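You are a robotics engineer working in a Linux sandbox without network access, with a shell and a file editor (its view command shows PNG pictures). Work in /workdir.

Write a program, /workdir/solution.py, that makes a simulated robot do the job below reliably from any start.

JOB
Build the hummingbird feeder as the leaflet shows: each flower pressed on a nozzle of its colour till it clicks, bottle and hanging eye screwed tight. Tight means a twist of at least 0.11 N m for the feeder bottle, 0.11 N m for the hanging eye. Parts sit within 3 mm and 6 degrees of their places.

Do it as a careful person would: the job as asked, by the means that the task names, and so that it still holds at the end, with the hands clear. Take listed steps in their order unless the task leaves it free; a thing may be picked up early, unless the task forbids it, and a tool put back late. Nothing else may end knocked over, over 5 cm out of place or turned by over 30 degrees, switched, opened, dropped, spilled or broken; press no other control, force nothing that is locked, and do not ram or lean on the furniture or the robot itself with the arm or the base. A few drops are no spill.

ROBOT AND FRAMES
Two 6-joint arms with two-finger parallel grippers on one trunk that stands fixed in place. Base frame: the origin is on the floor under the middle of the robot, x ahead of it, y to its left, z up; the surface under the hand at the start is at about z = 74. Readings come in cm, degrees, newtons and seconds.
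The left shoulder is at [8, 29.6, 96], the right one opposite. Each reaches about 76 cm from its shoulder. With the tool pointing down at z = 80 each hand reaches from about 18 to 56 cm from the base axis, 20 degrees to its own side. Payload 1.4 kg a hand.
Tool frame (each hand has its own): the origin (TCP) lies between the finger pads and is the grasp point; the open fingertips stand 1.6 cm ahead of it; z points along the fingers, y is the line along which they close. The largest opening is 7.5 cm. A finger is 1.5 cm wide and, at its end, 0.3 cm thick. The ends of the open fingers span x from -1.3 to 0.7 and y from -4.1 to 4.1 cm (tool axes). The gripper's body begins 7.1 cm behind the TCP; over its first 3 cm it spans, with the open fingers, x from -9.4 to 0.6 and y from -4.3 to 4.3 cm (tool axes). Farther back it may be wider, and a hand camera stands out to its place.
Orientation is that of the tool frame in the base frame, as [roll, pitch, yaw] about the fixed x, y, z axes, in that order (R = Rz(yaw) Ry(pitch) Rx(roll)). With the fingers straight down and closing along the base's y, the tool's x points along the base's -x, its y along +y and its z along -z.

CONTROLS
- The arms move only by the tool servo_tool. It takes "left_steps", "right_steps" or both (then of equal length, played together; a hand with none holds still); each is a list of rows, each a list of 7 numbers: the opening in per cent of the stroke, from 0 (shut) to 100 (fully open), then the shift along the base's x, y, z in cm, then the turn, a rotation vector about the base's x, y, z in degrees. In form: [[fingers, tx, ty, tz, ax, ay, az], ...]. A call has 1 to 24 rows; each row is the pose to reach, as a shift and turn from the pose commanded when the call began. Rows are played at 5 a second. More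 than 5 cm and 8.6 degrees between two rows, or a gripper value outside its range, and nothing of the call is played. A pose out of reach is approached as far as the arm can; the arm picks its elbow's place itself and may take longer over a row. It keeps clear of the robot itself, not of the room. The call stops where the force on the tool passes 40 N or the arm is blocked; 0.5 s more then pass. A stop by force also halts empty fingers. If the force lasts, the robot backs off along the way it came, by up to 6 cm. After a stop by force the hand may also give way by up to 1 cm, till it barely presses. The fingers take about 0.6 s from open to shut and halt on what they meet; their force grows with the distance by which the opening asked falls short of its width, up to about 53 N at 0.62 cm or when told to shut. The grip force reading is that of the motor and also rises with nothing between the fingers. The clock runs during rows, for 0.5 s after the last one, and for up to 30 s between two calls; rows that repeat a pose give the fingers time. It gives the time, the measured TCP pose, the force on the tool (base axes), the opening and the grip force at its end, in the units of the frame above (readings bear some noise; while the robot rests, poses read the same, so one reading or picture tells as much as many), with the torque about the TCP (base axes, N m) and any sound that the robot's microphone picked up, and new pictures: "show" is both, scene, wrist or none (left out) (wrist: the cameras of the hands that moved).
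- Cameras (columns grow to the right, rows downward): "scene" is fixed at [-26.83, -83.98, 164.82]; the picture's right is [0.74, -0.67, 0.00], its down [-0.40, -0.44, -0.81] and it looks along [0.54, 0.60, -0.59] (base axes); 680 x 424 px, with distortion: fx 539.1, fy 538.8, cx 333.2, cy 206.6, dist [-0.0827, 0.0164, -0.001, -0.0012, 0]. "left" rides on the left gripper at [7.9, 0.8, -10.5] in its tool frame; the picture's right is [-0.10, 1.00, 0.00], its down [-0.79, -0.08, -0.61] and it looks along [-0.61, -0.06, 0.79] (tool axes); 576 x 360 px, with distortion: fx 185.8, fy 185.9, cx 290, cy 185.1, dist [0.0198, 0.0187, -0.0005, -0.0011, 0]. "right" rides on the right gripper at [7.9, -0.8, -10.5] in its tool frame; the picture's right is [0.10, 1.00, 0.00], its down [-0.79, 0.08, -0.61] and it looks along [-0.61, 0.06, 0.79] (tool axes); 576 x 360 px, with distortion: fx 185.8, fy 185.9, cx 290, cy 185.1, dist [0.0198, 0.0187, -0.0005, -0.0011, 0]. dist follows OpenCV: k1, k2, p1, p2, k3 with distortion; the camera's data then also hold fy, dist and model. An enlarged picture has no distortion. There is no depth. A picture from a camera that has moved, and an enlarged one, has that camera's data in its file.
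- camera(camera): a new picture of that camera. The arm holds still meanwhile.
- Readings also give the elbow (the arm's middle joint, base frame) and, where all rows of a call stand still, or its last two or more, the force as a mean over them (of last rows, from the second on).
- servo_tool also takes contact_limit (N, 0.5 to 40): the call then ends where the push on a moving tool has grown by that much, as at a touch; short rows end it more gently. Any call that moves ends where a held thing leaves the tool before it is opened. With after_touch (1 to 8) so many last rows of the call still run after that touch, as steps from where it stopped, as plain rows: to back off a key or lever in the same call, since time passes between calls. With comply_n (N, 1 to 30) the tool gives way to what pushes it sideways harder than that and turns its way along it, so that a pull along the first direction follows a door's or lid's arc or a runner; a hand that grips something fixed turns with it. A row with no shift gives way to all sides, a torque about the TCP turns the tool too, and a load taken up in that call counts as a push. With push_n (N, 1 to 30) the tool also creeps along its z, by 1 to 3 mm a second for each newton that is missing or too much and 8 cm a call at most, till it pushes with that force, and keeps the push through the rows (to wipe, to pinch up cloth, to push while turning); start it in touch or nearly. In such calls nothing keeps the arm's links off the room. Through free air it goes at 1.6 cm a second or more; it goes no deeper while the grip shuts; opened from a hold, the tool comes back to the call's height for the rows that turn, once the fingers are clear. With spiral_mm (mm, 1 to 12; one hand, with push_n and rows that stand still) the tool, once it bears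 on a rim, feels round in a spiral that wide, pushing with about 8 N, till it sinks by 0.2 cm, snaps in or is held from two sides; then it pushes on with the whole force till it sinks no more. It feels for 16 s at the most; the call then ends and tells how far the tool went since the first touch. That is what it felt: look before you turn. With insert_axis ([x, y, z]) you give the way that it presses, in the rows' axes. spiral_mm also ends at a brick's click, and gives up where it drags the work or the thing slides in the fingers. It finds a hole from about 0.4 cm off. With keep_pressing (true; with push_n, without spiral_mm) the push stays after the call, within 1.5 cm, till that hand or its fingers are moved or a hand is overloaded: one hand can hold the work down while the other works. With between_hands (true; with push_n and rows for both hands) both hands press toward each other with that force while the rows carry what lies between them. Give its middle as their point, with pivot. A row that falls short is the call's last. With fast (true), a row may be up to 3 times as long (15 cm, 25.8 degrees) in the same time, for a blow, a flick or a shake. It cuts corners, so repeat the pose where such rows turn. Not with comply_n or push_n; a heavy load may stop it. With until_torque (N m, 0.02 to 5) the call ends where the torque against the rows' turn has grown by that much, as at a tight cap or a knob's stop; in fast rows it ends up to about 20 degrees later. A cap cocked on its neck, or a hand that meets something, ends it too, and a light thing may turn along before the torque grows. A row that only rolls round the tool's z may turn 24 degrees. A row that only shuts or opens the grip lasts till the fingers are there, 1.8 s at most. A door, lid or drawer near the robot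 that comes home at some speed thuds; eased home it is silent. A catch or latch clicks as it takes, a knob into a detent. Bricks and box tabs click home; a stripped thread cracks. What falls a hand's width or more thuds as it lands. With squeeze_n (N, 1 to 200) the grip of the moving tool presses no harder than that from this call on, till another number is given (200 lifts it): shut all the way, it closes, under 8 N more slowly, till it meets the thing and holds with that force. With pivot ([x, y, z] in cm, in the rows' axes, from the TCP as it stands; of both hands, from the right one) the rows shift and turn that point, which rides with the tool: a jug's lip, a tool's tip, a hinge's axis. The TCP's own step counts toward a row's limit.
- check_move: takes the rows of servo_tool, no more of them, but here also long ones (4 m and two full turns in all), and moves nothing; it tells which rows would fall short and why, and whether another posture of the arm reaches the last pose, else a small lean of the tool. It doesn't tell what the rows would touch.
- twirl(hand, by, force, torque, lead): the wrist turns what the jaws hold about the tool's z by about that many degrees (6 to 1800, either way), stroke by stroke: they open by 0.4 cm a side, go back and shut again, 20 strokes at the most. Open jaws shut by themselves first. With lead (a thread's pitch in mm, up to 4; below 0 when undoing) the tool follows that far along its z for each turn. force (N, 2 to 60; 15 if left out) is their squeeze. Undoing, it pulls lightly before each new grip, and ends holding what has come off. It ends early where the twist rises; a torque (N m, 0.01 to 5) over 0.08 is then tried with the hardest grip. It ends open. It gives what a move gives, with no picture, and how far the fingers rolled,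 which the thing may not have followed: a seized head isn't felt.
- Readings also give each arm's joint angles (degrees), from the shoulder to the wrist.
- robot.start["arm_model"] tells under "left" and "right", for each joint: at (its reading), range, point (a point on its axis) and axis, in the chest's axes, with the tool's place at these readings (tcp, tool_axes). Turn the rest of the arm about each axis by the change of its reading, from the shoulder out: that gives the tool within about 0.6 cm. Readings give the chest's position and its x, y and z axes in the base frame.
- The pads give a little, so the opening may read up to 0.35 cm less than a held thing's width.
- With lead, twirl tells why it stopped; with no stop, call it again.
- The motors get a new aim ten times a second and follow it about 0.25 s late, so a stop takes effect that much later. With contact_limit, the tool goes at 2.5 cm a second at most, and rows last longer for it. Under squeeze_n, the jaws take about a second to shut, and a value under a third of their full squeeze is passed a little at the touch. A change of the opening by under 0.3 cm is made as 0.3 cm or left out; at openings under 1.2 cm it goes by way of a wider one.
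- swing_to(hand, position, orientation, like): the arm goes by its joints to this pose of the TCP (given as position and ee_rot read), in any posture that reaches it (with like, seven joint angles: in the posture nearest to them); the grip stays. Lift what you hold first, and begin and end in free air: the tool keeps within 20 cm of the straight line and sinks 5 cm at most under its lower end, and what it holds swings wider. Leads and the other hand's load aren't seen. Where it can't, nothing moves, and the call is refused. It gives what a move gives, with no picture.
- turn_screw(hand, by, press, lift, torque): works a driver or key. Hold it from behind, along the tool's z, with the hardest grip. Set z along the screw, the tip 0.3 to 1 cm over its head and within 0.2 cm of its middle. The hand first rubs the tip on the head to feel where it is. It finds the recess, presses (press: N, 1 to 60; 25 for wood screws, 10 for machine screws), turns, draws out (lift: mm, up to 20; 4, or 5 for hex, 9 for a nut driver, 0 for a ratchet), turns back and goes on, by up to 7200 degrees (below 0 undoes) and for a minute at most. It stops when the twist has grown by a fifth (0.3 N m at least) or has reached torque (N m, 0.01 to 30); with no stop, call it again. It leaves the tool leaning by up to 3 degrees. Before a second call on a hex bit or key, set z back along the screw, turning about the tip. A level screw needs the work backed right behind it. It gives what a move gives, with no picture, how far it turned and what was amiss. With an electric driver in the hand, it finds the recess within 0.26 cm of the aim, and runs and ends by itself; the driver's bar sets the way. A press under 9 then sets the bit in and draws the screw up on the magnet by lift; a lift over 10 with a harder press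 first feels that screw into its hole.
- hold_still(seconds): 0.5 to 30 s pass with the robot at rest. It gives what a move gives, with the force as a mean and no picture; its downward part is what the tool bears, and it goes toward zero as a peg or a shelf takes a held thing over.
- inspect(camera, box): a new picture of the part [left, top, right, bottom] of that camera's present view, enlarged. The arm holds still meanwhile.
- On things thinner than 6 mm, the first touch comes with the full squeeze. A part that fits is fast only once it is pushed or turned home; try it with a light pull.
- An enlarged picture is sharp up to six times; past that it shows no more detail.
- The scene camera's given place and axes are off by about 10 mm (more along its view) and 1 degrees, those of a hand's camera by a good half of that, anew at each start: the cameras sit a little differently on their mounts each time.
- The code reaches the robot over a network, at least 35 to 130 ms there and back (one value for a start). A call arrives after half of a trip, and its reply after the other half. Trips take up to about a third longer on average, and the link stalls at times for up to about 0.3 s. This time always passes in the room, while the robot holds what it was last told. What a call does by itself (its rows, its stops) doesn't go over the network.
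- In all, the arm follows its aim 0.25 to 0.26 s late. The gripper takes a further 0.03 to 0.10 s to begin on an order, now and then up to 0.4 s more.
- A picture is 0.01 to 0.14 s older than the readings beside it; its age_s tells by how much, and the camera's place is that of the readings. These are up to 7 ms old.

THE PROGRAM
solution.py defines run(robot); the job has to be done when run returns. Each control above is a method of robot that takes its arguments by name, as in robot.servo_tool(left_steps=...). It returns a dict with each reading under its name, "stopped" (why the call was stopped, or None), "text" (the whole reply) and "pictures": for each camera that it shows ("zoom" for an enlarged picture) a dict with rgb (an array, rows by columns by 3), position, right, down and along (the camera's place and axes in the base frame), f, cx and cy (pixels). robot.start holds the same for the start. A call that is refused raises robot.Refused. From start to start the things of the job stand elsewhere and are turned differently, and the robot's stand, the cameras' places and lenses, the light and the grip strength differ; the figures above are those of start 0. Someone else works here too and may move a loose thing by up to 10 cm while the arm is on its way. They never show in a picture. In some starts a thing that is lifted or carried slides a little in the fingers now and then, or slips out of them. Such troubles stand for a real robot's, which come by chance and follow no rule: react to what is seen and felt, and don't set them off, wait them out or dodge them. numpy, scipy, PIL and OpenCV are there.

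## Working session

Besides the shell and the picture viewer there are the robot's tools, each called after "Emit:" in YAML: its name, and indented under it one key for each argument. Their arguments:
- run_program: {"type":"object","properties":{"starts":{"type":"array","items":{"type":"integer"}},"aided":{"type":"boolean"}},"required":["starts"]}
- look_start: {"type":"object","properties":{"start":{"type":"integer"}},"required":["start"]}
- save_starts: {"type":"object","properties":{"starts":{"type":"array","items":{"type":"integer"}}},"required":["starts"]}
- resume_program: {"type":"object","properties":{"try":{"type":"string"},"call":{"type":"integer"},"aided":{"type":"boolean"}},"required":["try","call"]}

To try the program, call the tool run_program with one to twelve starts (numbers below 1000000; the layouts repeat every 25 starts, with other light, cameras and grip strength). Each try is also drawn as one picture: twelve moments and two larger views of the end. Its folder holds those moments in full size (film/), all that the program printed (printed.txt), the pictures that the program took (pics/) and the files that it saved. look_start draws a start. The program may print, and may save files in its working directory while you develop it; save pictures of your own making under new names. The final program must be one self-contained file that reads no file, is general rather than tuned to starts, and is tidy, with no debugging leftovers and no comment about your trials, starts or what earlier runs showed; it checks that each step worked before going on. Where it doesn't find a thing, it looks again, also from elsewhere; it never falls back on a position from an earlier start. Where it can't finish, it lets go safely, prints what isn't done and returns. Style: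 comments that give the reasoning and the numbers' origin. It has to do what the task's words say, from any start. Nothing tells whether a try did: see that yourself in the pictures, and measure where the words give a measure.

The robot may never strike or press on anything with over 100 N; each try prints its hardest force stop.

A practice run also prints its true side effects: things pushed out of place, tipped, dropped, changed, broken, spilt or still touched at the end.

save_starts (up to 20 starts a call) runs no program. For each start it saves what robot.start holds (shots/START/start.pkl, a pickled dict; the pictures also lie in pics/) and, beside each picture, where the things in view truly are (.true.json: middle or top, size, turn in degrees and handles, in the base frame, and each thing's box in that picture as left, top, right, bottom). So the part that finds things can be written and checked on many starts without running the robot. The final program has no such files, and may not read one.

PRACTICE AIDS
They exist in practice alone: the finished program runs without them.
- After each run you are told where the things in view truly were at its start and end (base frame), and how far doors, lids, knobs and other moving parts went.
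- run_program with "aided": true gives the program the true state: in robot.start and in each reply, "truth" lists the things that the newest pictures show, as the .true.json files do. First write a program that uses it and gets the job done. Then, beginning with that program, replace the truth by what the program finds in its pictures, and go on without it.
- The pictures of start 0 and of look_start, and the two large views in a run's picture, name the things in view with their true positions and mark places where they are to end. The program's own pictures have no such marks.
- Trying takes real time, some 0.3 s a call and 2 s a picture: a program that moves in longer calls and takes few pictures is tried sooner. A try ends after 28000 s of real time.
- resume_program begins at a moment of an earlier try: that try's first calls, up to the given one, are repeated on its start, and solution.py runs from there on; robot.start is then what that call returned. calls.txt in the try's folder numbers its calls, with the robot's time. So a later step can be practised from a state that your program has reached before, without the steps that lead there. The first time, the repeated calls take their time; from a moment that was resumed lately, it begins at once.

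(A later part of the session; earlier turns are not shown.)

```bash
cd /workdir; cut -c1-150 runs/030_start80/log.txt | sed -n '/\[409\] touch_on/,/bottle: the right hand did not/p' | grep -v "fit.*\(flower\|cover\)" | head -36; grep -a -B7 "beside the\|does not sit" runs/030_start{75,80,83}/log.txt | grep -av "fit.*\(cover\|basin\|hood\|cup\|bottle\)" | cut -c17-165
```

```text
  [409] touch_on right    True off[-0.16  0.1  -0.27] F[0.7, 0.4, 2.1] err[-0.12  0.28 -0.35] tilt1
   [410] r n4 at[30.03 -7.68 89.25] off[1.64 0.83 2.2 ] F[-2.5, -3.5, 6.2] T[0.16, -0.22, 0.04] g5.47  
   [411] r n10 at[30.   -7.68 89.3 ] off[0.86 0.65 1.99] F[-3.0, -2.9, 6.0] T[0.1, -0.19, 0.07] g5.47  
   [412] r n7 at[29.92 -7.72 89.32] off[0.35 0.39 1.88] F[-3.6, -2.9, 6.2] T[0.09, -0.26, 0.06] g5.47  
   [413] r n9 at[29.8  -7.81 89.18] off[0.26 0.64 1.55] F[1.9, 1.8, 7.4] T[-0.23, 0.23, 0.02] g5.47  
   [414] r n7 at[29.71 -7.79 89.19] off[0.34 1.05 1.63] F[2.2, 1.4, 8.8] T[0.24, -0.19, 0.11] g5.47  
   [415] r n7 at[29.51 -7.45 89.14] off[0.9  1.59 1.79] F[3.2, -0.1, 7.9] T[0.28, -0.16, 0.06] g5.47  
   [416] r n2 at[29.55 -7.5  89.14] off[1.05 1.61 1.82] F[3.4, 1.1, 8.0] T[0.21, -0.18, 0.05] g5.47  
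   [417] r n2 at[29.7  -7.28 89.33] off[ 0.23 -0.04  0.23] F[-5.5, -3.9, -2.8] T[0.11, -0.12, -0.05] g5.47  
   [418] r n3 at[29.76 -7.26 89.37] off[ 0.29 -0.02  0.26] F[-3.1, -3.1, -1.0] T[0.04, -0.02, -0.01] g6.7  
  [418] stroke right bottle basin  push10 [0.07, 0.06, 0.02, 0.11, 0.06, 0.05] z89.37 217/0
  [418] regrip right bottle
   [419] r n3 at[29.77 -7.25 89.37] off[ 0.3  -0.01  0.26] F[-0.9, -0.9, -0.3] T[-0.03, -0.03, -0.02] g7.49  
   [420] r n14 at[30.82 -7.64 89.32] off[ 0.31  0.13 -0.1 ] F[3.1, 3.6, 0.1] T[-0.01, 0.04, -0.03] g7.49 {'fast': True} 
      fit[421] right basin n255 q0.74 s0.9 d[-0.3  -0.07  0.04  0.03  0.02  0.  ] sd[0.38 0.38 0.14] -> [0.02 0.02 0.04]
      fit[421] right bottle n66 q0.96 s1.3 d[-0.09  0.08 -0.03 -0.23 -0.17 -0.01] sd[0.1  0.09 0.17] -> [0.05 0.03 0.06]
   [422] r n4 at[29.85 -7.81 89.43] off[0.38 0.2  0.77] F[0.8, -0.8, 1.8] T[-0.07, 0.02, -0.01] g7.49  
   [423] r n2 at[29.8  -7.81 89.21] off[0.27 0.14 0.71] F[-0.1, 0.1, 0.6] T[-0.01, -0.03, -0.02] g7.49  
   [424] r n3 at[29.87 -7.7  89.18] off[0.34 0.25 0.69] F[-0.5, -2.4, 1.5] T[0.08, 0.03, -0.01] g5.44 {'squeeze_n': 40} 
  [424] close_on right bottle slant-0 tilt0 at[30 -8 89] gap 5.44
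   [425] r n5 at[29.66 -7.71 89.04] off[2.12 1.35 2.94] F[-1.4, -1.6, 11.2] T[-0.04, 0.18, -0.04] g5.44  
   [426] r n12 at[29.67 -7.63 89.04] off[0.94 0.43 2.16] F[-4.5, -3.7, 7.6] T[0.24, -0.16, 0.08] g5.44  
   [427] r n7 at[29.61 -7.67 89.04] off[0.28 0.11 2.03] F[-3.7, -3.5, 6.7] T[0.15, -0.18, 0.06] g5.44  
   [428] r n9 at[29.44 -7.67 89.02] off[0.07 0.59 1.52] F[-0.8, 0.7, 7.5] T[0.11, 0.02, 0.09] g5.44  
   [429] r n7 at[29.45 -7.57 88.94] off[0.19 1.2  1.49] F[2.2, 1.6, 7.8] T[0.2, -0.18, 0.09] g5.44  
   [430] r n7 at[29.38 -7.53 88.89] off[0.71 1.81 1.62] F[0.9, 2.5, 6.9] T[0.05, -0.24, 0.08] g5.44  
   [431] r n3 at[29.45 -7.57 88.86] off[1.21 1.74 1.68] F[2.7, 2.4, 6.5] T[0.14, -0.31, 0.1] g5.44  
   [432] r n2 at[29.75 -7.23 89.07] off[0.23 0.07 0.37] F[-4.4, -3.3, -0.9] T[0.04, -0.1, -0.05] g5.44  
   [433] r n3 at[29.74 -7.23 89.08] off[0.22 0.07 0.38] F[-3.1, -2.6, 0.3] T[-0.03, -0.01, -0.06] g6.66  
  [433] stroke right bottle basin  push10 [0.08, 0.06, 0.09, 0.09, 0.08, 0.1] z89.08 441/0
  [433] regrip right bottle
   [434] r n3 at[29.76 -7.22 89.08] off[0.23 0.08 0.38] F[-2.0, -2.4, -0.1] T[-0.01, -0.04, 0.03] g7.45  
   [435] r n14 at[30.21 -8.02 89.19] off[ 0.3   0.11 -0.07] F[2.4, 2.7, 0.6] T[-0.01, -0.02, -0.05] g7.45 {'fast': True} 
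      fit[436] right basin n251 q0.75 s0.4 d[ 0.01  0.06  0.03 -0.08 -0.05  0.  ] sd[0.39 0.39 0.14] -> [0.02 0.02 0.04]
      fit[436] right bottle n65 q0.93 s1.0 d[-0.07  0.05 -0.1  -0.11 -0.16  0.  ] sd[0.1  0.09 0.17] -> [0.05 0.03 0.07]
   [437] r n5 at[29.99 -7.76 89.17] off[0.56 0.13 0.72] F[-0.5, -0.9, 1.4] T[0.0, 0.0, -0.01] g7.45  
/log.txt-   [34] l n5 at[36.75  5.01 81.97] off[ 0.14  0.6  -0.1 ] F[1.9, -1.1, 1.1] T[0.06, 0.0, -0.03] g4.62  
/log.txt-   [35] l n5 at[36.94  5.01 82.12] off[ 0.2   0.59 -0.1 ] F[-1.8, 1.8, -0.2] T[0.08, -0.07, -0.03] g4.62  
/log.txt-   [36] l n5 at[36.94  4.97 82.1 ] off[ 0.18  0.56 -0.14] F[3.7, -1.7, 1.1] T[0.04, -0.02, -0.06] g4.62  
/log.txt-   [37] l n5 at[36.92  5.08 82.09] off[ 0.14  0.67 -0.19] F[-0.2, 1.0, 0.1] T[0.04, 0.0, -0.05] g4.62  
/log.txt-   [38] l n6 at[36.94  4.86 78.91] off[0.19 0.45 0.43] F[0.5, -0.2, 1.8] T[0.05, -0.02, -0.01] g4.62  
/log.txt-   [39] l n3 at[37.02  5.51 78.37] off[-0.46  0.09  0.07] F[-8.1, 4.8, 1.0] T[-0.04, -0.04, -0.02] g4.62  
/log.txt:basin: the fingers met something beside the basin

/log.txt-   [262] l n2 at[57.81 42.82 76.81] off[0.18 0.79 0.68] F[0.2, 0.5, 0.7] T[-0.03, 0.01, 0.01] g4.66  
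/log.txt-   [263] l n3 at[57.7  42.74 76.49] off[0.04 0.7  0.35] F[1.6, 1.2, 1.6] T[0.04, 0.11, 0.02] g2.96 {'squeeze_n': 40} 
/log.txt-  [263] close_on left yellow flower slant-10 tilt10 at[58 43 77] gap 2.96
/log.txt-   [264] l n5 at[56.95 43.66 78.31] off[-0.42 -0.15 -1.66] F[-0.9, -0.9, -1.5] T[0.02, -0.06, -0.01] g2.96  
/log.txt-      fit[265] left yellow flower n139 q0.53 s1.2 d[ 0.02 -0.09 -0.1  -0.34  1.34  1.14] sd[0.11 0.14 0.17] -> [0.02 0.04 0.08]
/log.txt-      fit[266] left yellow flower n139 q0.53 s0.8 d[ 0.01 -0.1  -0.1  -0.12  2.71  1.25] sd[0.26 0.35 0.41] -> [0.03 0.05 0.09]
/log.txt-      fit[267] left yellow flower n140 q0.49 s0.9 d[-0.09  0.17 -0.54  6.68  2.32 -0.19] sd[0.52 0.73 0.85] -> [0.03 0.07 0.11]
/log.txt:yellow flower 3: the yellow flower does not sit in the left hand as it did

/log.txt-   [60] l n6 at[53.19 33.9  79.35] off[ 1.15 -0.3   1.75] F[-7.7, -1.8, 1.5] T[-0.04, -0.05, 0.04] g6.05  
/log.txt-   [61] l n7 at[52.89 34.02 79.29] off[ 0.83 -0.23  1.55] F[-11.6, -2.7, 0.3] T[-0.05, -0.05, 0.04] g6.05  
/log.txt-   [63] l n9 at[52.96 33.9  79.26] off[ 0.84 -0.32  1.46] F[-5.1, -1.9, 1.3] T[-0.05, 0.0, 0.02] g6.05  
/log.txt-   [64] l n5 at[52.84 34.1  76.33] off[ 0.78 -0.11  1.63] F[0.5, -1.2, 2.6] T[-0.07, 0.02, 0.07] g6.05  
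/log.txt-   [65] l n3 at[54.12 33.99 76.59] off[0.46 0.51 1.07] F[4.8, 0.5, 1.1] T[-0.01, 0.05, 0.02] g6.05  
/log.txt:cover: the fingers met something beside the cover

/log.txt-      fit[718] right hanging eye n40 q0.87 s0.9 d[-0.05 -0.02  0.06  0.03 -0.05 -0.18] sd[0.06 0.07 0.18] -> [0.03 0.06 0.11]
/log.txt-   [719] r n5 at[30.49 -8.16 98.02] off[ 0.44 -0.19 -0.16] F[2.3, 1.4, 0.9] T[-0.01, -0.03, -0.01] g4.77  
/log.txt-   [720] r n3 at[30.38 -8.16 97.42] off[ 0.33 -0.28  0.63] F[0.6, -0.3, 2.7] T[-0.07, 0.03, 0.05] g4.77  
/log.txt-   [721] r n4 at[30.37 -7.99 98.35] off[ 0.18 -0.32 -0.47] F[1.6, 1.5, -1.2] T[0.02, -0.05, 0.01] g4.77  
/log.txt:hanging eye: the fingers met something beside the hanging eye
```

```bash
cd /workdir; wc -l src/*.py; ls dev; ls runs | tail -12; cat dev/mk; cat dev/f1.py
```

```text
  170 src/10_geometry.py
  208 src/20_shapes.py
  206 src/30_vision.py
   78 src/35_search.py
  122 src/40_beliefs.py
  202 src/50_arm.py
  233 src/60_bench.py
  110 src/65_survey.py
  337 src/70_handling.py
  342 src/80_assembly.py
 2008 total
a1.py
a2.py
a3.py
a4.py
a5.py
a6.py
a7.py
a8.py
a9.py
al
b1.py
b2.py
b3.py
b4.py
cal.pkl
cand.pkl
canda.pkl
candb.pkl
core.py
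d2.py
d3.py
dims.py
e1.py
e2.py
e3.py
e4.py
e5.py
ed.py
f1.py
g1.py
g2.py
h2.py
harness.py
k0.py
kfit.py
kin.py
lay.py
lg
lib0.py
mk
mont.py
mounts.pkl
off.py
ov
p1.py
p2.py
plot.py
q1.py
q2.py
q3.py
rec.py
rp.py
s1.py
s10.py
s2.py
s3.py
s4.py
s5.py
s6.py
s7.py
s8.py
s9.py
shapes0.py
sm
t1.py
t2.py
views.pkl
vis0.py
vis1.py
x1.py
x10.py
x11.py
x2.py
x3.py
x4.py
x5.py
x6.py
x7.py
x8.py
x9.py
xa.pkl
xb.pkl
xl.py
027_start55
027_start60
028_start51
028_start55
028_start60
029_start60
030_start75
030_start77
030_start79
030_start80
030_start82
030_start83
#!/bin/bash
cd /workdir; cat src/*.py dev/harness.py dev/h2.py dev/$1 > solution.py; python3 -m pyflakes solution.py 2>/dev/null | grep -v "redefinition" ; python3 -c "import ast;ast.parse(open('solution.py').read())"
def experiment(robot): whole(robot)
```

```bash
cd /workdir; cat src/10_geometry.py src/20_shapes.py
```

```text
import itertools

import cv2
import numpy as np
from scipy import ndimage
from scipy.spatial import ConvexHull
from scipy.spatial.transform import Rotation

TABLE_Z = 74.0
UP = np.array([0.0, 0.0, 1.0])


class Trouble(Exception):
    """A step did not work; the text says what was seen or felt."""


# ---------------------------------------------------------------- geometry
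# Lengths are in cm, angles in degrees; a pose is a 4 x 4 matrix.

def rot(vector):
    return cv2.Rodrigues(np.radians(np.asarray(vector, float)))[0]


def rotvec(R):
    return np.degrees(Rotation.from_matrix(R).as_rotvec())


def rx(angle):
    return rot([angle, 0, 0])


def ry(angle):
    return rot([0, angle, 0])


def rz(angle):
    return rot([0, 0, angle])


def pose(place=(0, 0, 0), R=np.eye(3)):
    T = np.eye(4)
    T[:3, :3], T[:3, 3] = R, place
    return T


def inverse(T):
    return pose(-T[:3, :3].T @ T[:3, 3], T[:3, :3].T)


def apply(T, points):
    return np.asarray(points, float) @ T[:3, :3].T + T[:3, 3]


def shifted(T, shift):
    return pose(T[:3, 3] + shift, T[:3, :3])


def nudged(T, change, about=(0, 0, 0)):
    """T shifted by change[:3] and turned by change[3:] round its own point `about`."""
    R = rot(change[3:]) @ T[:3, :3]
    return pose(apply(T, about) + change[:3] - R @ about, R)


def change_between(A, B, about=(0, 0, 0)):
    """The change for which nudged(A, change, about) is B."""
    return np.r_[apply(B, about) - apply(A, about), rotvec(B[:3, :3] @ A[:3, :3].T)]


def length(vector):
    return np.linalg.norm(vector, axis=-1)


def unit(vector):
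    return vector / (length(vector)[..., None] + 1e-12)


def heading(vector):
    return np.degrees(np.arctan2(vector[1], vector[0]))


def angle_between(a, b):
    return np.degrees(np.arccos(np.clip(unit(a) @ unit(b), -1, 1)))


def turn_onto(a, b):
    """The shortest rotation that takes direction a to direction b."""
    return rot(unit(np.cross(a, b)) * angle_between(a, b))


def wrapped(angle, period=360):
    return (angle + period / 2) % period - period / 2


def grid(*axes):
    return np.stack(np.meshgrid(*axes, indexing='ij'), -1).reshape(-1, len(axes))


def circle(radius, z, count):
    t = np.arange(count) * 2 * np.pi / count
    return np.c_[radius * np.cos(t), radius * np.sin(t), np.full(count, z)]


def slopes(function, x, step=0.01):
    """The Jacobian of function at x, with the elements of x along the last axis."""
    here = function(x)
    return np.stack([(function(x + step * e) - here) / step for e in np.eye(len(x))], -1)


# -------------------------------------------------------------- kinematics
# Link lengths and joint ranges are those of robot.start["arm_model"]. The six joints are
# counted as yaw, shoulder, elbow, wrist pitch, wrist side and roll.

SIDE = {'left': 1, 'right': -1}
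UPPER_ARM, FOREARM, WRIST_LINK = 26.4, np.array([24.5, 0, 6.0]), 7.4
WRIST_TO_TCP = np.array([4.4, 0, 16.63])
STRAIGHT_ELBOW = np.degrees(np.arctan2(FOREARM[2], FOREARM[0]))
# Near straight, the elbow gains almost no reach and has to move far for every millimetre.
JOINT_LOW = np.array([-110, -88, STRAIGHT_ELBOW + 14, -88, -88, -118])
JOINT_HIGH = np.array([110, 118, 175, 88, 88, 118])
DOWN = np.diag([-1.0, 1.0, -1.0])


def arm_foot(side):
    """The point of the arm's yaw axis at the shoulder's height."""
    return np.array([6.0, 30.0 * SIDE[side], 96.0])


def skeleton(side, q):
    """The places of shoulder, elbow and both wrist joints, and the tool's pose."""
    R = rz(q[0])
    shoulder = arm_foot(side) + 2 * R[:, 0]
    elbow = shoulder + R @ ry(q[1]) @ UP * UPPER_ARM
    pitch = elbow + R @ ry(q[1] + q[2] - 90) @ FOREARM
    R = R @ ry(q[1] + q[2] + q[3] - 180)
    wrist = pitch - WRIST_LINK * R[:, 2]
    R = R @ rx(q[4]) @ rz(q[5]) @ DOWN
    return np.array([shoulder, elbow, pitch, wrist]), pose(wrist + R @ WRIST_TO_TCP, R)


def forward(side, q):
    return skeleton(side, q)[1]


def joints_for(side, T):
    """The joint angles for a tool pose; beyond its reach the arm comes out straight."""
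    wrist = apply(T, -WRIST_TO_TCP) - arm_foot(side)
    yaw = heading(wrist)
    M = rz(-yaw) @ T[:3, :3] @ DOWN
    lean, roll = np.arctan2(M[0, 2], M[2, 2]), np.arctan2(M[1, 0], M[1, 1])
    out = np.hypot(wrist[0], wrist[1]) - 2 + WRIST_LINK * np.sin(lean)
    up = wrist[2] + WRIST_LINK * np.cos(lean)
    fore = length(FOREARM)
    bend = np.arccos(np.clip((out ** 2 + up ** 2 - UPPER_ARM ** 2 - fore ** 2) / (2 * UPPER_ARM * fore), -1, 1))
    shoulder = np.arctan2(out, up) - np.arctan2(fore * np.sin(bend), UPPER_ARM + fore * np.cos(bend))
    shoulder, bend, lean, aside, roll = np.degrees([shoulder, bend, lean, np.arcsin(np.clip(-M[1, 2], -1, 1)), roll])
    elbow = bend + STRAIGHT_ELBOW
    return np.array([yaw, shoulder, elbow, lean + 180 - shoulder - elbow, aside, roll])


def leeway(q):
    """How far the joint nearest to an end of its range is from that end; the elbow counts half."""
    return (np.minimum(q - JOINT_LOW, JOINT_HIGH - q) * [1, 1, 0.5, 1, 1, 1]).min()


def hand_axes(azimuth, tilt=0):
    """Tool axes with the fingers closing level, tilted from straight down towards `azimuth`.

    The hand's camera is on the side opposite to `azimuth`, so a positive tilt lowers it.
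    """
    return rz(azimuth) @ ry(-tilt) @ DOWN


# ------------------------------------------------------------------ shapes

GROUND, RED, YELLOW, WHITE, GREEN, DARK_GREEN, PINK, ORANGE, BROWN, DARK, UNKNOWN = range(11)
# How each colour differs from the grey table in the three channels of View.tints.
TINT = np.array([[0, 0, 0], [.5, .25, 0], [.1, .42, .1], [.01, .02, .19], [-.24, .02, -.08],
                 [-.32, .02, -.3], [.06, .02, .13], [.38, .35, 0], [.15, .17, -.04], [0, 0, -.15], [0, 0, 0]])


class Lathe:
    """A solid of revolution, given by its (radius, height) profile."""

    def __init__(self, colour, profile, T=np.eye(4)):
        self.colour, self.profile, self.T, self.back = colour, np.array(profile, float), T, inverse(T)
        r, z = self.profile.T
        self.middle = apply(T, [0, 0, (z.min() + z.max()) / 2])
        self.radius = np.hypot(r.max(), np.ptp(z) / 2) + 0.01

    def cast(self, origin, rays):
        """The distance along each ray to the surface (infinite where it misses), and the normal there."""
        o, d = apply(self.back, origin), rays @ self.T[:3, :3]
        (r0, z0), (dr, dz) = self.profile[:-1].T, np.diff(self.profile, axis=0).T
        flat = np.abs(dz) < 1e-6
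        slope = dr / np.where(flat, 1, dz)
        e, g = r0 + slope * (o[2] - z0), slope * d[:, 2:]
        dd, od, oo = (d[:, :2] ** 2).sum(1)[:, None], (d[:, :2] @ o[:2])[:, None], o[:2] @ o[:2]
        a, b, c = dd - g * g, od - e * g, oo - e * e
        best = np.full(a.shape, np.inf)
        with np.errstate(all='ignore'):
            root = np.sqrt(b * b - a * c)
            for t in ((-b - root) / a, (-b + root) / a):
                t = np.where(flat, (z0 - o[2]) / d[:, 2:], t)
                share = np.where(flat, (np.sqrt(oo + t * (2 * od + t * dd)) - r0) / dr, (o[2] + t * d[:, 2:] - z0) / dz)
                best = np.where((share >= 0) & (share <= 1) & (t > 0), np.minimum(best, t), best)
        t, face = best.min(1), best.argmin(1)
        out = unit((o + np.minimum(t, 1e3)[:, None] * d) * [1, 1, 0])
        normals = unit(out * dz[face, None] - UP * dr[face, None])
        return t, (normals * -np.sign((normals * d).sum(1, keepdims=True))) @ self.T[:3, :3].T

    def contours(self, origin, spacing):
        """Points and directions of all lines that may show as edges from `origin`."""
        o, points, directions = apply(self.back, origin), [], []
        for r, z in np.unique(self.profile[self.profile[:, 0] > 0.01].round(6), axis=0):
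            ring = circle(r, z, int(np.clip(2 * np.pi * r / spacing, 12, 110)))
            points.append(ring)
            directions.append(np.cross(UP, ring) / r)
        for (r0, z0), (r1, z1) in zip(self.profile, self.profile[1:]):
            if abs(z1 - z0) < 0.15:
                continue
            cosine = (r0 + (r1 - r0) / (z1 - z0) * (o[2] - z0)) / max(length(o[:2]), 1e-6)
            for sign in (1, -1) if abs(cosine) < 1 else ():
                out = rz(heading(o) + sign * np.degrees(np.arccos(cosine)))[:, 0]
                line = along(out * r0 + UP * z0, out * r1 + UP * z1, spacing)
                points.append(line[0])
                directions.append(line[1])
        return apply(self.T, np.vstack(points)), np.vstack(directions) @ self.T[:3, :3].T


class Block:
    """A convex solid, given by its corners."""

    def __init__(self, colour, corners):
        self.colour, self.corners = colour, np.array(corners, float)
        hull = ConvexHull(self.corners)
        self.planes = hull.equations
        self.edges = {tuple(sorted(np.delete(face, k))) for i, face in enumerate(hull.simplices) for k in range(3)
                      if self.planes[i, :3] @ self.planes[hull.neighbors[i, k], :3] < 0.9999}
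        self.middle = self.corners.mean(0)
        self.radius = length(self.corners - self.middle).max()

    def cast(self, origin, rays):
        rate = rays @ self.planes[:, :3].T + 1e-12
        t = -(self.planes[:, :3] @ origin + self.planes[:, 3]) / rate
        entries = np.where(rate < 0, t, -np.inf)
        enter, leave = entries.max(1), np.where(rate > 0, t, np.inf).min(1)
        return np.where((enter < leave) & (enter > 0), enter, np.inf), self.planes[entries.argmax(1), :3]

    def contours(self, origin, spacing):
        lines = [along(*self.corners[list(edge)], spacing) for edge in sorted(self.edges)]
        return [np.vstack(part) for part in zip(*lines)]


def along(a, b, spacing):
    """Evenly spaced points between a and b, each with the line's direction."""
    count = int(np.clip(length(b - a) / spacing, 1, 25))
    return a + ((np.arange(count) + 0.5) / count)[:, None] * (b - a), np.tile(unit(b - a), (count, 1))


def cast(bodies, origin, rays):
    """Distance, colour and tint of what each ray meets first among (solids, pose) bodies."""
    distance, colour, facing = np.full(len(rays), np.inf), np.full(len(rays), GROUND), np.ones(len(rays))
    for solids, T in bodies:
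        o, d = apply(inverse(T), origin), rays @ T[:3, :3]
        for solid in solids:
            v = solid.middle - o
            near = np.flatnonzero(v @ v - np.maximum(d @ v, 0) ** 2 < solid.radius ** 2)
            if len(near):
                t, normals = solid.cast(o, d[near])
                nearer = t < distance[near]
                hit = near[nearer]
                distance[hit], colour[hit], facing[hit] = t[nearer], solid.colour, normals[nearer] @ T[2, :3]
    # Most light comes from above: an upright face gets about 60 % of what a level one gets.
    shade = np.where(np.isin(colour, (GROUND, DARK, PINK, GREEN, DARK_GREEN)), 0, np.clip(facing, 0, 1) - 1)
    return distance, colour, TINT[colour] + np.outer(shade, [0, 0, 0.14])


def cylinder(colour, r, z0, z1, T=np.eye(4)):
    return Lathe(colour, [(0, z0), (r, z0), (r, z1), (0, z1)], T)


def rod(a, b, r):
    return cylinder(UNKNOWN, r, -r / 2, length(b - a) + r / 2, pose(a, turn_onto(UP, b - a)))


class Part:
    """One kind of part: what it looks like and what room it takes.

    Its frame has z along its axis and the origin in the middle of its foot as it sits in the
    feeder. `bulk` lists (radius, bottom, top) of cylinders that enclose it, and `period` is the
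    turn about its axis after which it looks the same (0 for a round part).
    """

    def __init__(self, name, colour, solids, bulk, period=0):
        self.name, self.colour, self.solids, self.bulk, self.period = name, colour, solids, np.array(bulk), period
        self.radius, self.height = self.bulk[:, 0].max(), self.bulk[:, 2].max()
        r, z0, z1 = self.bulk.T
        self.middle = UP * np.average((z0 + z1) / 2, weights=r * (z1 - z0))
        self.skin = np.vstack([circle(r, z, int(6 + 3 * r)) for r, z0, z1 in bulk
                               for z in np.linspace(z0, z1, int(2 + (z1 - z0) / 2))])


def flower_part(name, colour):
    arc = np.radians(np.linspace(-86, 86, 9))
    petal = np.array([(0, 0, 1.46)] + [(.915 + .74 * np.cos(t), .74 * np.sin(t), z) for t in arc for z in (1.58, 2.03)])
    solids = [cylinder(colour, .9, 0, 1.46), cylinder(ORANGE, .355, 1.46, 1.85)]
    solids += [Block(colour, petal @ rz(72 * k).T) for k in range(5)]
    return Part(name, colour, solids, [(.9, 0, 1.46), (1.65, 1.46, 2.03)], 72)


def nozzle_place(k):
    """Where nozzle k stands on the cover; even ones are yellow, odd ones white."""
    return rz(60 * k) @ [4.795, 0, 0] + UP * .4


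# The sizes of the kit's parts, measured in enlarged pictures.
PERCH = [(8.42 + .2 * np.cos(t), 1.25 + .2 * np.sin(t)) for t in np.linspace(0, 2 * np.pi, 9)]
NOZZLE = [(1.13, 0), (.39, 0), (.39, .67), (.25, .86), (0, .86)]
BASIN = Part('basin', RED,
             [Lathe(RED, [(6.33, 2.62), (5.93, 2.62), (4.5, .38), (1.6, .38), (1.6, 5.42), (0, 5.42)]), Lathe(RED, PERCH),
              Lathe(GROUND, [(4.8, 0), (6.32, 2.61)])],  # from outside the bowl looks as grey as the table
             [(8.65, 0, 1.45), (6.35, 0, 2.6), (1.6, 0, 5.42)])
COVER = Part('cover', RED,
             [Lathe(RED, [(1.77, 0), (6.45, 0), (6.45, .28), (2.23, .28), (2.23, 1.72), (1.77, 1.72), (1.77, 0)]),
              *[Lathe((YELLOW, WHITE)[k % 2], NOZZLE, pose(nozzle_place(k))) for k in range(6)]],
             [(6.45, 0, .4), (2.25, 0, 1.75)], 120)
YELLOW_FLOWER, WHITE_FLOWER = flower_part('yellow flower', YELLOW), flower_part('white flower', WHITE)
BOTTLE = Part('bottle', PINK,
              [cylinder(WHITE, 2.21, 0, 1.42), cylinder(WHITE, .41, 12, 16.6),
               Lathe(PINK, [(1.8, 1.42), (2.81, 3.2), (2.81, 10.4), (1.2, 12), (0, 12)])],
              [(2.25, 0, 2.3), (2.8, 2.3, 11), (2, 11, 12), (.4, 12, 16.6)])
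HOOD = Part('hood', RED, [Lathe(RED, [(0, 1.8), (6.2, 0), (6.2, .2), (1.36, 2.1), (1.36, 3.33), (0, 3.33)])],
            [(6.2, 0, .7), (4.8, 0, 1.4), (3, 0, 2), (1.35, 0, 3.36)])
CUP = Part('ant cup', GREEN,
           [Lathe(GREEN, [(0, 0), (2.23, 0), (2.23, 1.88), (1.9, 1.88)]), Lathe(GREEN, [(.78, 1.9), (.44, 1.9)]),
            Lathe(DARK_GREEN, [(1.9, 1.88), (1.9, .3), (.78, .3), (.78, 1.9)]), Lathe(DARK_GREEN, [(.44, 1.9), (.44, 0)])],
           [(2.23, 0, 1.95)])
RING = [(.7, -.39), (1.4, -.39), (1.4, .39), (.7, .39), (.7, -.39)]
EYE = Part('hanging eye', WHITE,
           [Lathe(WHITE, [(.39, 0), (1.2, 0), (1.2, 1.04), (.93, 1.48), (0, 1.48)]), Lathe(DARK, [(0, 0), (.39, 0)]),
            Lathe(WHITE, RING, pose([0, 0, 2.67], ry(90)))],
           [(1.3, 0, 3.99)], 180)
# Not part of the kit: a dish with a white ball in it, to be left alone and not taken for a white part.
BALL = [(1.67 * np.sin(t), 2.3 - 1.67 * np.cos(t)) for t in np.linspace(0, np.pi, 9)]
DISH = Part('dish', BROWN, [Lathe(BROWN, [(1.8, 0), (3, 1.2), (3.55, 2.8), (3.3, 2.8), (2.7, 1.3), (0, .5)]), Lathe(WHITE, BALL)],
            [(3.7, 0, 4)])

# Cuts through a finger in the tool frame, as its own camera shows it: z, thickness, x of the
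# back edge. The front face is flat.
FINGER_CUTS = np.array([(1.52, .27, -.7), (-.5, .62, -2.32), (-1.24, .75, -2.75), (-3.3, 1.62, -3.97), (-5.6, 3.3, -9)])
FINGER_FRONT = .46
PALM = Block(UNKNOWN, grid([-9.4, .6], [-4.6, 4.6], [-14, -7.1]))
CAMERA_PLACE = np.array([7.9, 0, -10.5])
# The plate that carries both arms, measured in the scene picture.
PLATFORM = Block(UNKNOWN, grid([-8, 17.8], [-43.5, 43.5], [82, 87.5]))


def finger_corners(cuts, gap, sign):
    return [(x, sign * (gap / 2 + y), z) for z, thick, back in cuts
            for x, y in ((FINGER_FRONT, 0), (FINGER_FRONT, thick), (back, 0), (back, .3 * thick))]


def finger_solids(gap):
    return [Block(colour, finger_corners(FINGER_CUTS[rows], gap, sign)) for sign in (1, -1)
            for colour, rows in ((DARK, slice(0, 3)), (DARK, slice(2, 4)), (UNKNOWN, slice(3, 5)))]


def finger_points(gap):
    z = [-5.6, -4.4, -3.3, -2.2, -1.24, -.5, .2, .9, 1.52]
    cuts = np.array([np.interp(z, FINGER_CUTS[::-1, 0], column[::-1]) for column in FINGER_CUTS.T]).T
    return np.vstack([finger_corners(cuts, gap, sign) for sign in (1, -1)])


# Balls (x, y, z, radius in the tool frame) that enclose palm, wrist, camera and camera stalk.
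HAND_BALLS = np.array([(*p, 1.3) for p in grid(np.linspace(-8.3, -.5, 5), np.linspace(-3.4, 3.4, 5), [-8.3, -10.3, -12.3])]
                      + [(-4.4, 0, z, 3.6) for z in (-14, -16.6)]
                      + [(*CAMERA_PLACE + [0, y, 0], 1.7) for y in (-.8, .8)]
                      + [(x, 0, -12, 1.2) for x in (1.5, 3.5, 5.5)])
```

```bash
cd /workdir; cat src/30_vision.py src/35_search.py
```

```text
# ------------------------------------------------------------------ vision

def picture_pose(picture):
    """The pose of the camera as it was read when the picture was taken."""
    u, _, v = np.linalg.svd(np.array([picture['right'], picture['down'], picture['along']]).T)
    return pose(picture['position'], u @ v)


class View:
    """A picture, with the lens and the believed pose T of the camera that took it."""

    def __init__(self, picture, camera):
        self.camera, self.T = camera, camera.pose()
        self.size = np.array(picture['rgb'].shape[1::-1])
        self.focal = np.array([picture['f'], picture.get('fy', picture['f'])])
        self.centre = np.array([picture['cx'], picture['cy']])
        self.lens = picture.get('dist', np.zeros(5))
        self.rgb = cv2.GaussianBlur(picture['rgb'].astype(np.float32), (0, 0), 0.7)
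        # Redness, yellowness and log brightness: steps in them do not depend on how bright the light is.
        r, g, b = cv2.split(self.rgb)
        total = r + g + b + 12
        tints = np.dstack([(r - g) / total, ((r + g) / 2 - b) / total, 0.3 * np.log(total)])
        self.tints = cv2.GaussianBlur(tints, (0, 0), 0.7)

    @property
    def place(self):
        return self.T[:3, 3]

    def distort(self, xy):
        k1, k2, p1, p2, k3 = self.lens
        x, y = xy[..., 0], xy[..., 1]
        r = np.minimum(x * x + y * y, 4)
        gain = 1 + r * (k1 + r * (k2 + r * k3))
        return np.stack([x * gain + 2 * p1 * x * y + p2 * (r + 2 * x * x),
                         y * gain + p1 * (r + 2 * y * y) + 2 * p2 * x * y], -1)

    def pixels(self, points):
        seen = (np.asarray(points, float) - self.place) @ self.T[:3, :3]
        return self.distort(seen[..., :2] / np.maximum(seen[..., 2:], 1e-3)) * self.focal + self.centre

    def rays(self, pixels):
        aim = (np.asarray(pixels, float) - self.centre) / self.focal
        xy = aim
        for _ in range(8):
            xy = xy + 0.85 * (aim - self.distort(xy))
        return unit(np.concatenate([xy, np.ones_like(xy[..., :1])], -1) @ self.T[:3, :3].T)

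    def at_height(self, pixels, z):
        rays = self.rays(pixels)
        return self.place + rays * (z - self.place[2]) / np.minimum(rays[..., 2:], -1e-3)

    def shows(self, pixels, margin=3):
        return ((pixels > margin) & (pixels < self.size - 1 - margin)).all(-1)

    def scale(self, point):
        """Pixels per cm at a point."""
        return self.focal[0] / max((point - self.place) @ self.T[:3, 2], 1)


def sample(image, pixels):
    return cv2.remap(image, pixels.astype(np.float32), None, cv2.INTER_LINEAR, borderMode=cv2.BORDER_REPLICATE)


class Outline:
    """Points of a body at which the picture should change from one known colour to another."""

    def __init__(self, view, solids, T, others, spacing=4):
        self.view = view
        scale = view.scale(apply(T, solids[0].middle))
        lines = [s.contours(apply(inverse(T), view.place), spacing / scale) for s in solids if s.colour != UNKNOWN]
        local, directions = [np.vstack(part) for part in zip(*lines)]
        points = apply(T, local)
        pixels = view.pixels(points)
        keep = view.shows(pixels)
        local, directions, points, pixels = local[keep], directions[keep], points[keep], pixels[keep]
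        normals = unit(view.pixels(points + 0.01 * directions @ T[:3, :3].T) - pixels)[:, ::-1] * [1, -1]
        rays, distance = unit(points - view.place), length(points - view.place)
        aside = view.rays(pixels + 0.25 * normals) - view.rays(pixels)
        both = cast([(solids, T), *others], view.place, unit(np.vstack([rays - aside, rays + aside])))
        depth, colour, tint = [a.reshape(2, len(rays), *a.shape[1:]) for a in both]
        step = tint[1] - tint[0]
        # In shade, white plastic and bare metal may be as grey as the table, or darker; even so, their rims mostly show.
        white = np.diff((colour == WHITE) * 1.0, axis=0)[0]
        faint = (white != 0) & (length(step) < 0.12)
        step[faint] = np.outer(white[faint], [0, 0, 0.12])
        # A ray a quarter of a pixel inside a round outline meets the surface a little before it.
        in_sight = np.abs(depth.min(0) - distance) < max(0.35, 1.5 / np.sqrt(scale))
        keep = (length(step) > 0.085) & (colour != UNKNOWN).all(0) & in_sight
        self.local, self.normals, step = local[keep], normals[keep], step[keep]
        depth = np.minimum(depth[:, keep], 1e3)
        self.outward = np.where(np.abs(depth[1] - depth[0]) > 0.1, np.sign(depth[1] - depth[0]), 0)
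        self.step = step / (step * step).sum(1, keepdims=True)
        # Sun and shadow can turn a step in brightness round, but not a step in colour.
        self.fickle = length(step[:, :2]) < 0.1
        self.trust = np.where((colour[0] == colour[1]) | faint, 0.4, 1.0)[keep]

    def __len__(self):
        return len(self.local)

    def rises(self, steps, rows=slice(None)):
        """Steps of tint across the points, as shares of the steps expected there."""
        rise = np.einsum('nsk,nk->ns', steps, self.step[rows])
        return np.where(self.fickle[rows, None], np.maximum(rise, -0.5 * rise), rise)

    def scores(self, pixels, width, rows):
        """How well the steps fit for each of many placings (points x placings x 2)."""
        across = width * self.normals[rows, None]
        steps = sample(self.view.tints, pixels + across) - sample(self.view.tints, pixels - across)
        return np.average(np.tanh(self.rises(steps, rows) / 0.5), 0, self.trust[rows])

    def edges(self, pixels, reach):
        """The matching edge across each point, to a fraction of a pixel, and a weight for it."""
        s = np.arange(-reach - 1.5, reach + 1.6, 0.5)
        line = sample(self.view.tints, pixels[:, None] + s[:, None] * self.normals[:, None])
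        rise = self.rises(line[:, 4:] - line[:, :-4])
        peak = (rise[:, 1:-1] >= rise[:, :-2]) & (rise[:, 1:-1] > rise[:, 2:])
        rise, s = rise[:, 1:-1], s[3:-3]
        merit = np.where(peak, np.tanh(rise / 0.3) * (1 - 0.5 * (s / (reach + 0.5)) ** 2), 0)
        best = merit.argmax(1)
        weight = np.where(merit.max(1) > 0, np.clip((rise[np.arange(len(best)), best] - 0.05) / 0.12, 0, 1), 0)
        # Blur mixes the plain colours evenly, so the edge's exact place is taken from those.
        offset, s = s[best], np.arange(-2, 2.1, 0.5)
        for _ in range(2):
            line = sample(self.view.rgb, pixels[:, None] + (offset[:, None] + s)[..., None] * self.normals[:, None])
            rise = np.maximum(np.einsum('nsk,nk->ns', np.diff(line, axis=1), line[:, -1] - line[:, 0]), 0) ** 3 + 1e-9
            offset = offset + rise @ (s[1:] - 0.25) / rise.sum(1)
        return pixels + offset[:, None] * self.normals, weight


class Fit:
    """Where a body's outline best matches a picture, near the pose `expected`.

    `doubt` is the covariance of the change (see nudged) from that pose; `seen` is a pose that
    is already known to match roughly. The result is the change and its covariance, the share of
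    the outline that lies on edges (`quality`) and how many standard deviations the change
    amounts to (`surprise`).
    """

    def __init__(self, view, solids, about, expected, doubt, others, seen=None):
        self.view, self.solids, self.about, self.expected, self.others = view, solids, about, expected, others
        self.doubt, self.change, self.quality, self.count, self.surprise = doubt, np.zeros(6), 0.0, 0, 0.0
        # The shapes are true to about 0.25 mm.
        self.tolerance = max(0.8, 0.025 * view.scale(apply(expected, about)))
        if seen is not None:
            self.change = change_between(expected, seen, about)
        if seen is not None or self.scan():
            self.refine()

    @property
    def T(self):
        return nudged(self.expected, self.change, self.about)

    def outline(self, spacing=4):
        return Outline(self.view, self.solids, self.T, self.others, spacing)

    def misfit(self, outline, edges, change):
        pixels = self.view.pixels(apply(nudged(self.expected, change, self.about), outline.local))
        return ((pixels - edges) * outline.normals).sum(1)

    def scan(self):
        """Try changes on a grid within three standard deviations, finer each time."""
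        outline = self.outline(5)
        if len(outline) < 10:
            return False
        rows = np.linspace(0, len(outline) - 1, min(len(outline), 90)).astype(int)
        root = np.linalg.cholesky(self.doubt)
        effect = slopes(lambda c: self.misfit(outline, 0, c), np.zeros(6)) @ root
        _, strength, axes = np.linalg.svd(effect / np.sqrt(len(outline)), full_matrices=False)
        best, span = np.zeros(6), 3 * strength
        while span.max() > 1.5:
            pitch = 1.2
            while np.prod(2 * (span // pitch) + 1) > 3000:
                pitch *= 1.1
            trials = best + grid(*[np.arange(-n, n + 1) * pitch for n in span // pitch]) / (strength + 1e-9)
            changes = (trials @ axes) @ root.T
            turns = Rotation.from_rotvec(np.radians(changes[:, 3:])).as_matrix()
            arms = (outline.local[rows] - self.about) @ self.expected[:3, :3].T
            points = np.einsum('sij,nj->nsi', turns, arms) + changes[:, :3] + apply(self.expected, self.about)
            merit = outline.scores(self.view.pixels(points), max(1.5, 0.9 * pitch), rows) - 0.006 * (trials ** 2).sum(1)
            best, self.change = trials[merit.argmax()], changes[merit.argmax()]
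            span = np.minimum(span, 1.2 * pitch)
        return True

    def refine(self):
        """Robust least squares on the edges. A seventh unknown lets all edges lie a little
        outside or inside the true outline, as blur and glare make them."""
        prior = np.zeros((7, 7))
        prior[:6, :6], prior[6, 6] = np.linalg.inv(self.doubt), 1 / (0.4 * self.tolerance) ** 2
        x = np.r_[self.change, 0]
        for reach in np.array([3.5, 2.5, 2, 2]) + self.tolerance - 0.8:
            outline = self.outline()
            if len(outline) < 10:
                return
            edges, weight = outline.edges(self.view.pixels(apply(self.T, outline.local)), reach)
            J = np.c_[slopes(lambda c: self.misfit(outline, edges, c), x[:6]), outline.outward]
            for _ in range(3):
                misfit = self.misfit(outline, edges, x[:6]) + x[6] * outline.outward
                w = 0.5 * weight * outline.trust / (1 + (2 * misfit / reach) ** 2) ** 2 / self.tolerance ** 2
                H = J.T @ (J * w[:, None]) + prior
                x = x - np.linalg.solve(H, J.T @ (w * misfit) + prior @ x)
            self.change = x[:6]
        self.covariance, self.count = np.linalg.inv(H)[:6, :6], len(outline)
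        self.quality = np.average((np.abs(misfit) < self.tolerance) & (weight > 0.3), weights=outline.trust)
        self.surprise = np.sqrt(self.change @ prior[:6, :6] @ self.change)


# ---------------------------------------------------------------- searching

CELL = 0.4
TABLE_CELLS = grid(np.arange(18, 82, CELL), np.arange(-62, 62, CELL), [TABLE_Z]).reshape(160, -1, 3)


def resting(tilt, height):
    """A part at rest on the table: the tilt of its axis and the height of its foot."""
    return pose([0, 0, TABLE_Z + height], ry(tilt))


# The ways in which parts come to rest, the most upright first. They follow from the shapes.
STANDING = resting(0, 0)
FLOWER_RESTS = [STANDING, resting(71, .85), resting(180, 2.03)]
RESTS = {BASIN: [STANDING], COVER: [STANDING], HOOD: [STANDING], DISH: [STANDING],
         CUP: [STANDING, resting(90, 2.23), resting(180, 1.9)], YELLOW_FLOWER: FLOWER_RESTS, WHITE_FLOWER: FLOWER_RESTS,
         BOTTLE: [STANDING, resting(90, 2.81)], EYE: [STANDING, resting(86, 1.2) @ pose(R=rz(90)), resting(106, 1.45)]}
# The least sum of quality and likeness for a find; it lies between what a part scores and what
# other things score for it. A plain shape also fits on a richer one (the hood on the cover, the
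# eye on a flower or the ball), so the rich ones are searched for first.
LEAST_SCORE = {BASIN: 1.48, COVER: 1.5, HOOD: 1.76, CUP: 1.35, YELLOW_FLOWER: 1.38, DISH: 1.12,
               BOTTLE: 1.38, WHITE_FLOWER: 1.15, EYE: 1.15}


def blobs(view, part, z):
    """Places at the height z where a view has a patch of the part's colour and size, best first."""
    places = TABLE_CELLS + (z - TABLE_Z) * UP
    pixels, tint = view.pixels(places), TINT[part.colour]
    size = min(part.radius, 6) / CELL
    colour = cv2.GaussianBlur(sample(view.tints, pixels) @ tint / (tint @ tint), (0, 0), 0.4 * size)
    # A patch stands out from two thirds of its surroundings; a sunbeam or the leaflet's edge does not.
    around = [ndimage.shift(colour, step[:2], order=0, mode='nearest') for step in circle(1.9 * size, 0, 12)]
    merit = colour - np.sort(around, 0)[-4]
    peaks = (merit == cv2.dilate(merit, np.ones((7, 7)))) & view.shows(pixels) & (merit > 0.09)
    return places[peaks][np.argsort(-merit[peaks])]


def likeness(view, part, T, others):
    """The correlation of the tints in and round a part with those that it should have there.

    It is 0 if more than a quarter of the part is hidden or outside the picture.
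    """
    corners, margin = view.pixels(apply(T, part.skin)), 0.8 * view.scale(T[:3, 3]) + 2
    pixels = grid(*np.linspace(corners.min(0) - margin, corners.max(0) + margin, 44).T)
    rays = view.rays(pixels)
    distance, colour, expected = cast([(part.solids, T)], view.place, rays)
    other_distance, other_colour, _ = cast(others, view.place, rays)
    free = view.shows(pixels, 0) & ((other_distance > distance) | (other_colour == GROUND))
    inside = colour != GROUND
    if (free & inside).sum() <= 0.75 * inside.sum() or (free & ~inside).sum() < 10:
        return 0.0
    seen = sample(view.tints, pixels[None])[0]
    seen = seen - np.median(seen[free & ~inside], 0)
    seen[~inside, 2] = np.maximum(seen[~inside, 2], 0)  # a shadow beside the part does not speak against it
    weights = [1, 1, 0.7]  # sun and shadow make brightness less telling than colour
    return unit((seen[free] * weights).ravel()) @ unit((expected[free] * weights).ravel())


def sighting(view, part, rest, place, others, riders):
    """(score, pose, rest) of a part that rests with its middle near a place, turned in any way.

    `riders` are the bodies that sit on the part, in its frame.
    """
    def fit_near(T, doubt):
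        return Fit(view, part.solids, part.middle, T, doubt, others + [(solids, T @ U) for solids, U in riders])

    period = part.period if abs(rest[2, 2]) > 0.99 else 360
    count = max(1, int(np.ceil(period / 40)))
    place = view.at_height(view.pixels(place), apply(rest, part.middle)[2])
    # A camera that is two degrees off misjudges the distance of a place on the table by 5 %.
    doubt = np.diag([0.2 + 0.1 * max(2 * part.radius, part.height)] * 3 + [2, 2, 1 + period / count / 4]) ** 2
    doubt[:3, :3] += np.outer(place - view.place, place - view.place) * 0.05 ** 2
    turns = [pose(R=rz(period * k / count)) @ rest for k in range(count)]
    best = max((fit_near(shifted(T, place - apply(T, part.middle)), doubt) for T in turns), key=lambda fit: fit.quality)
    best = max(best, fit_near(best.T, doubt / 4), key=lambda fit: fit.quality)
    return best.quality + likeness(view, part, best.T, best.others), best.T, rest
```

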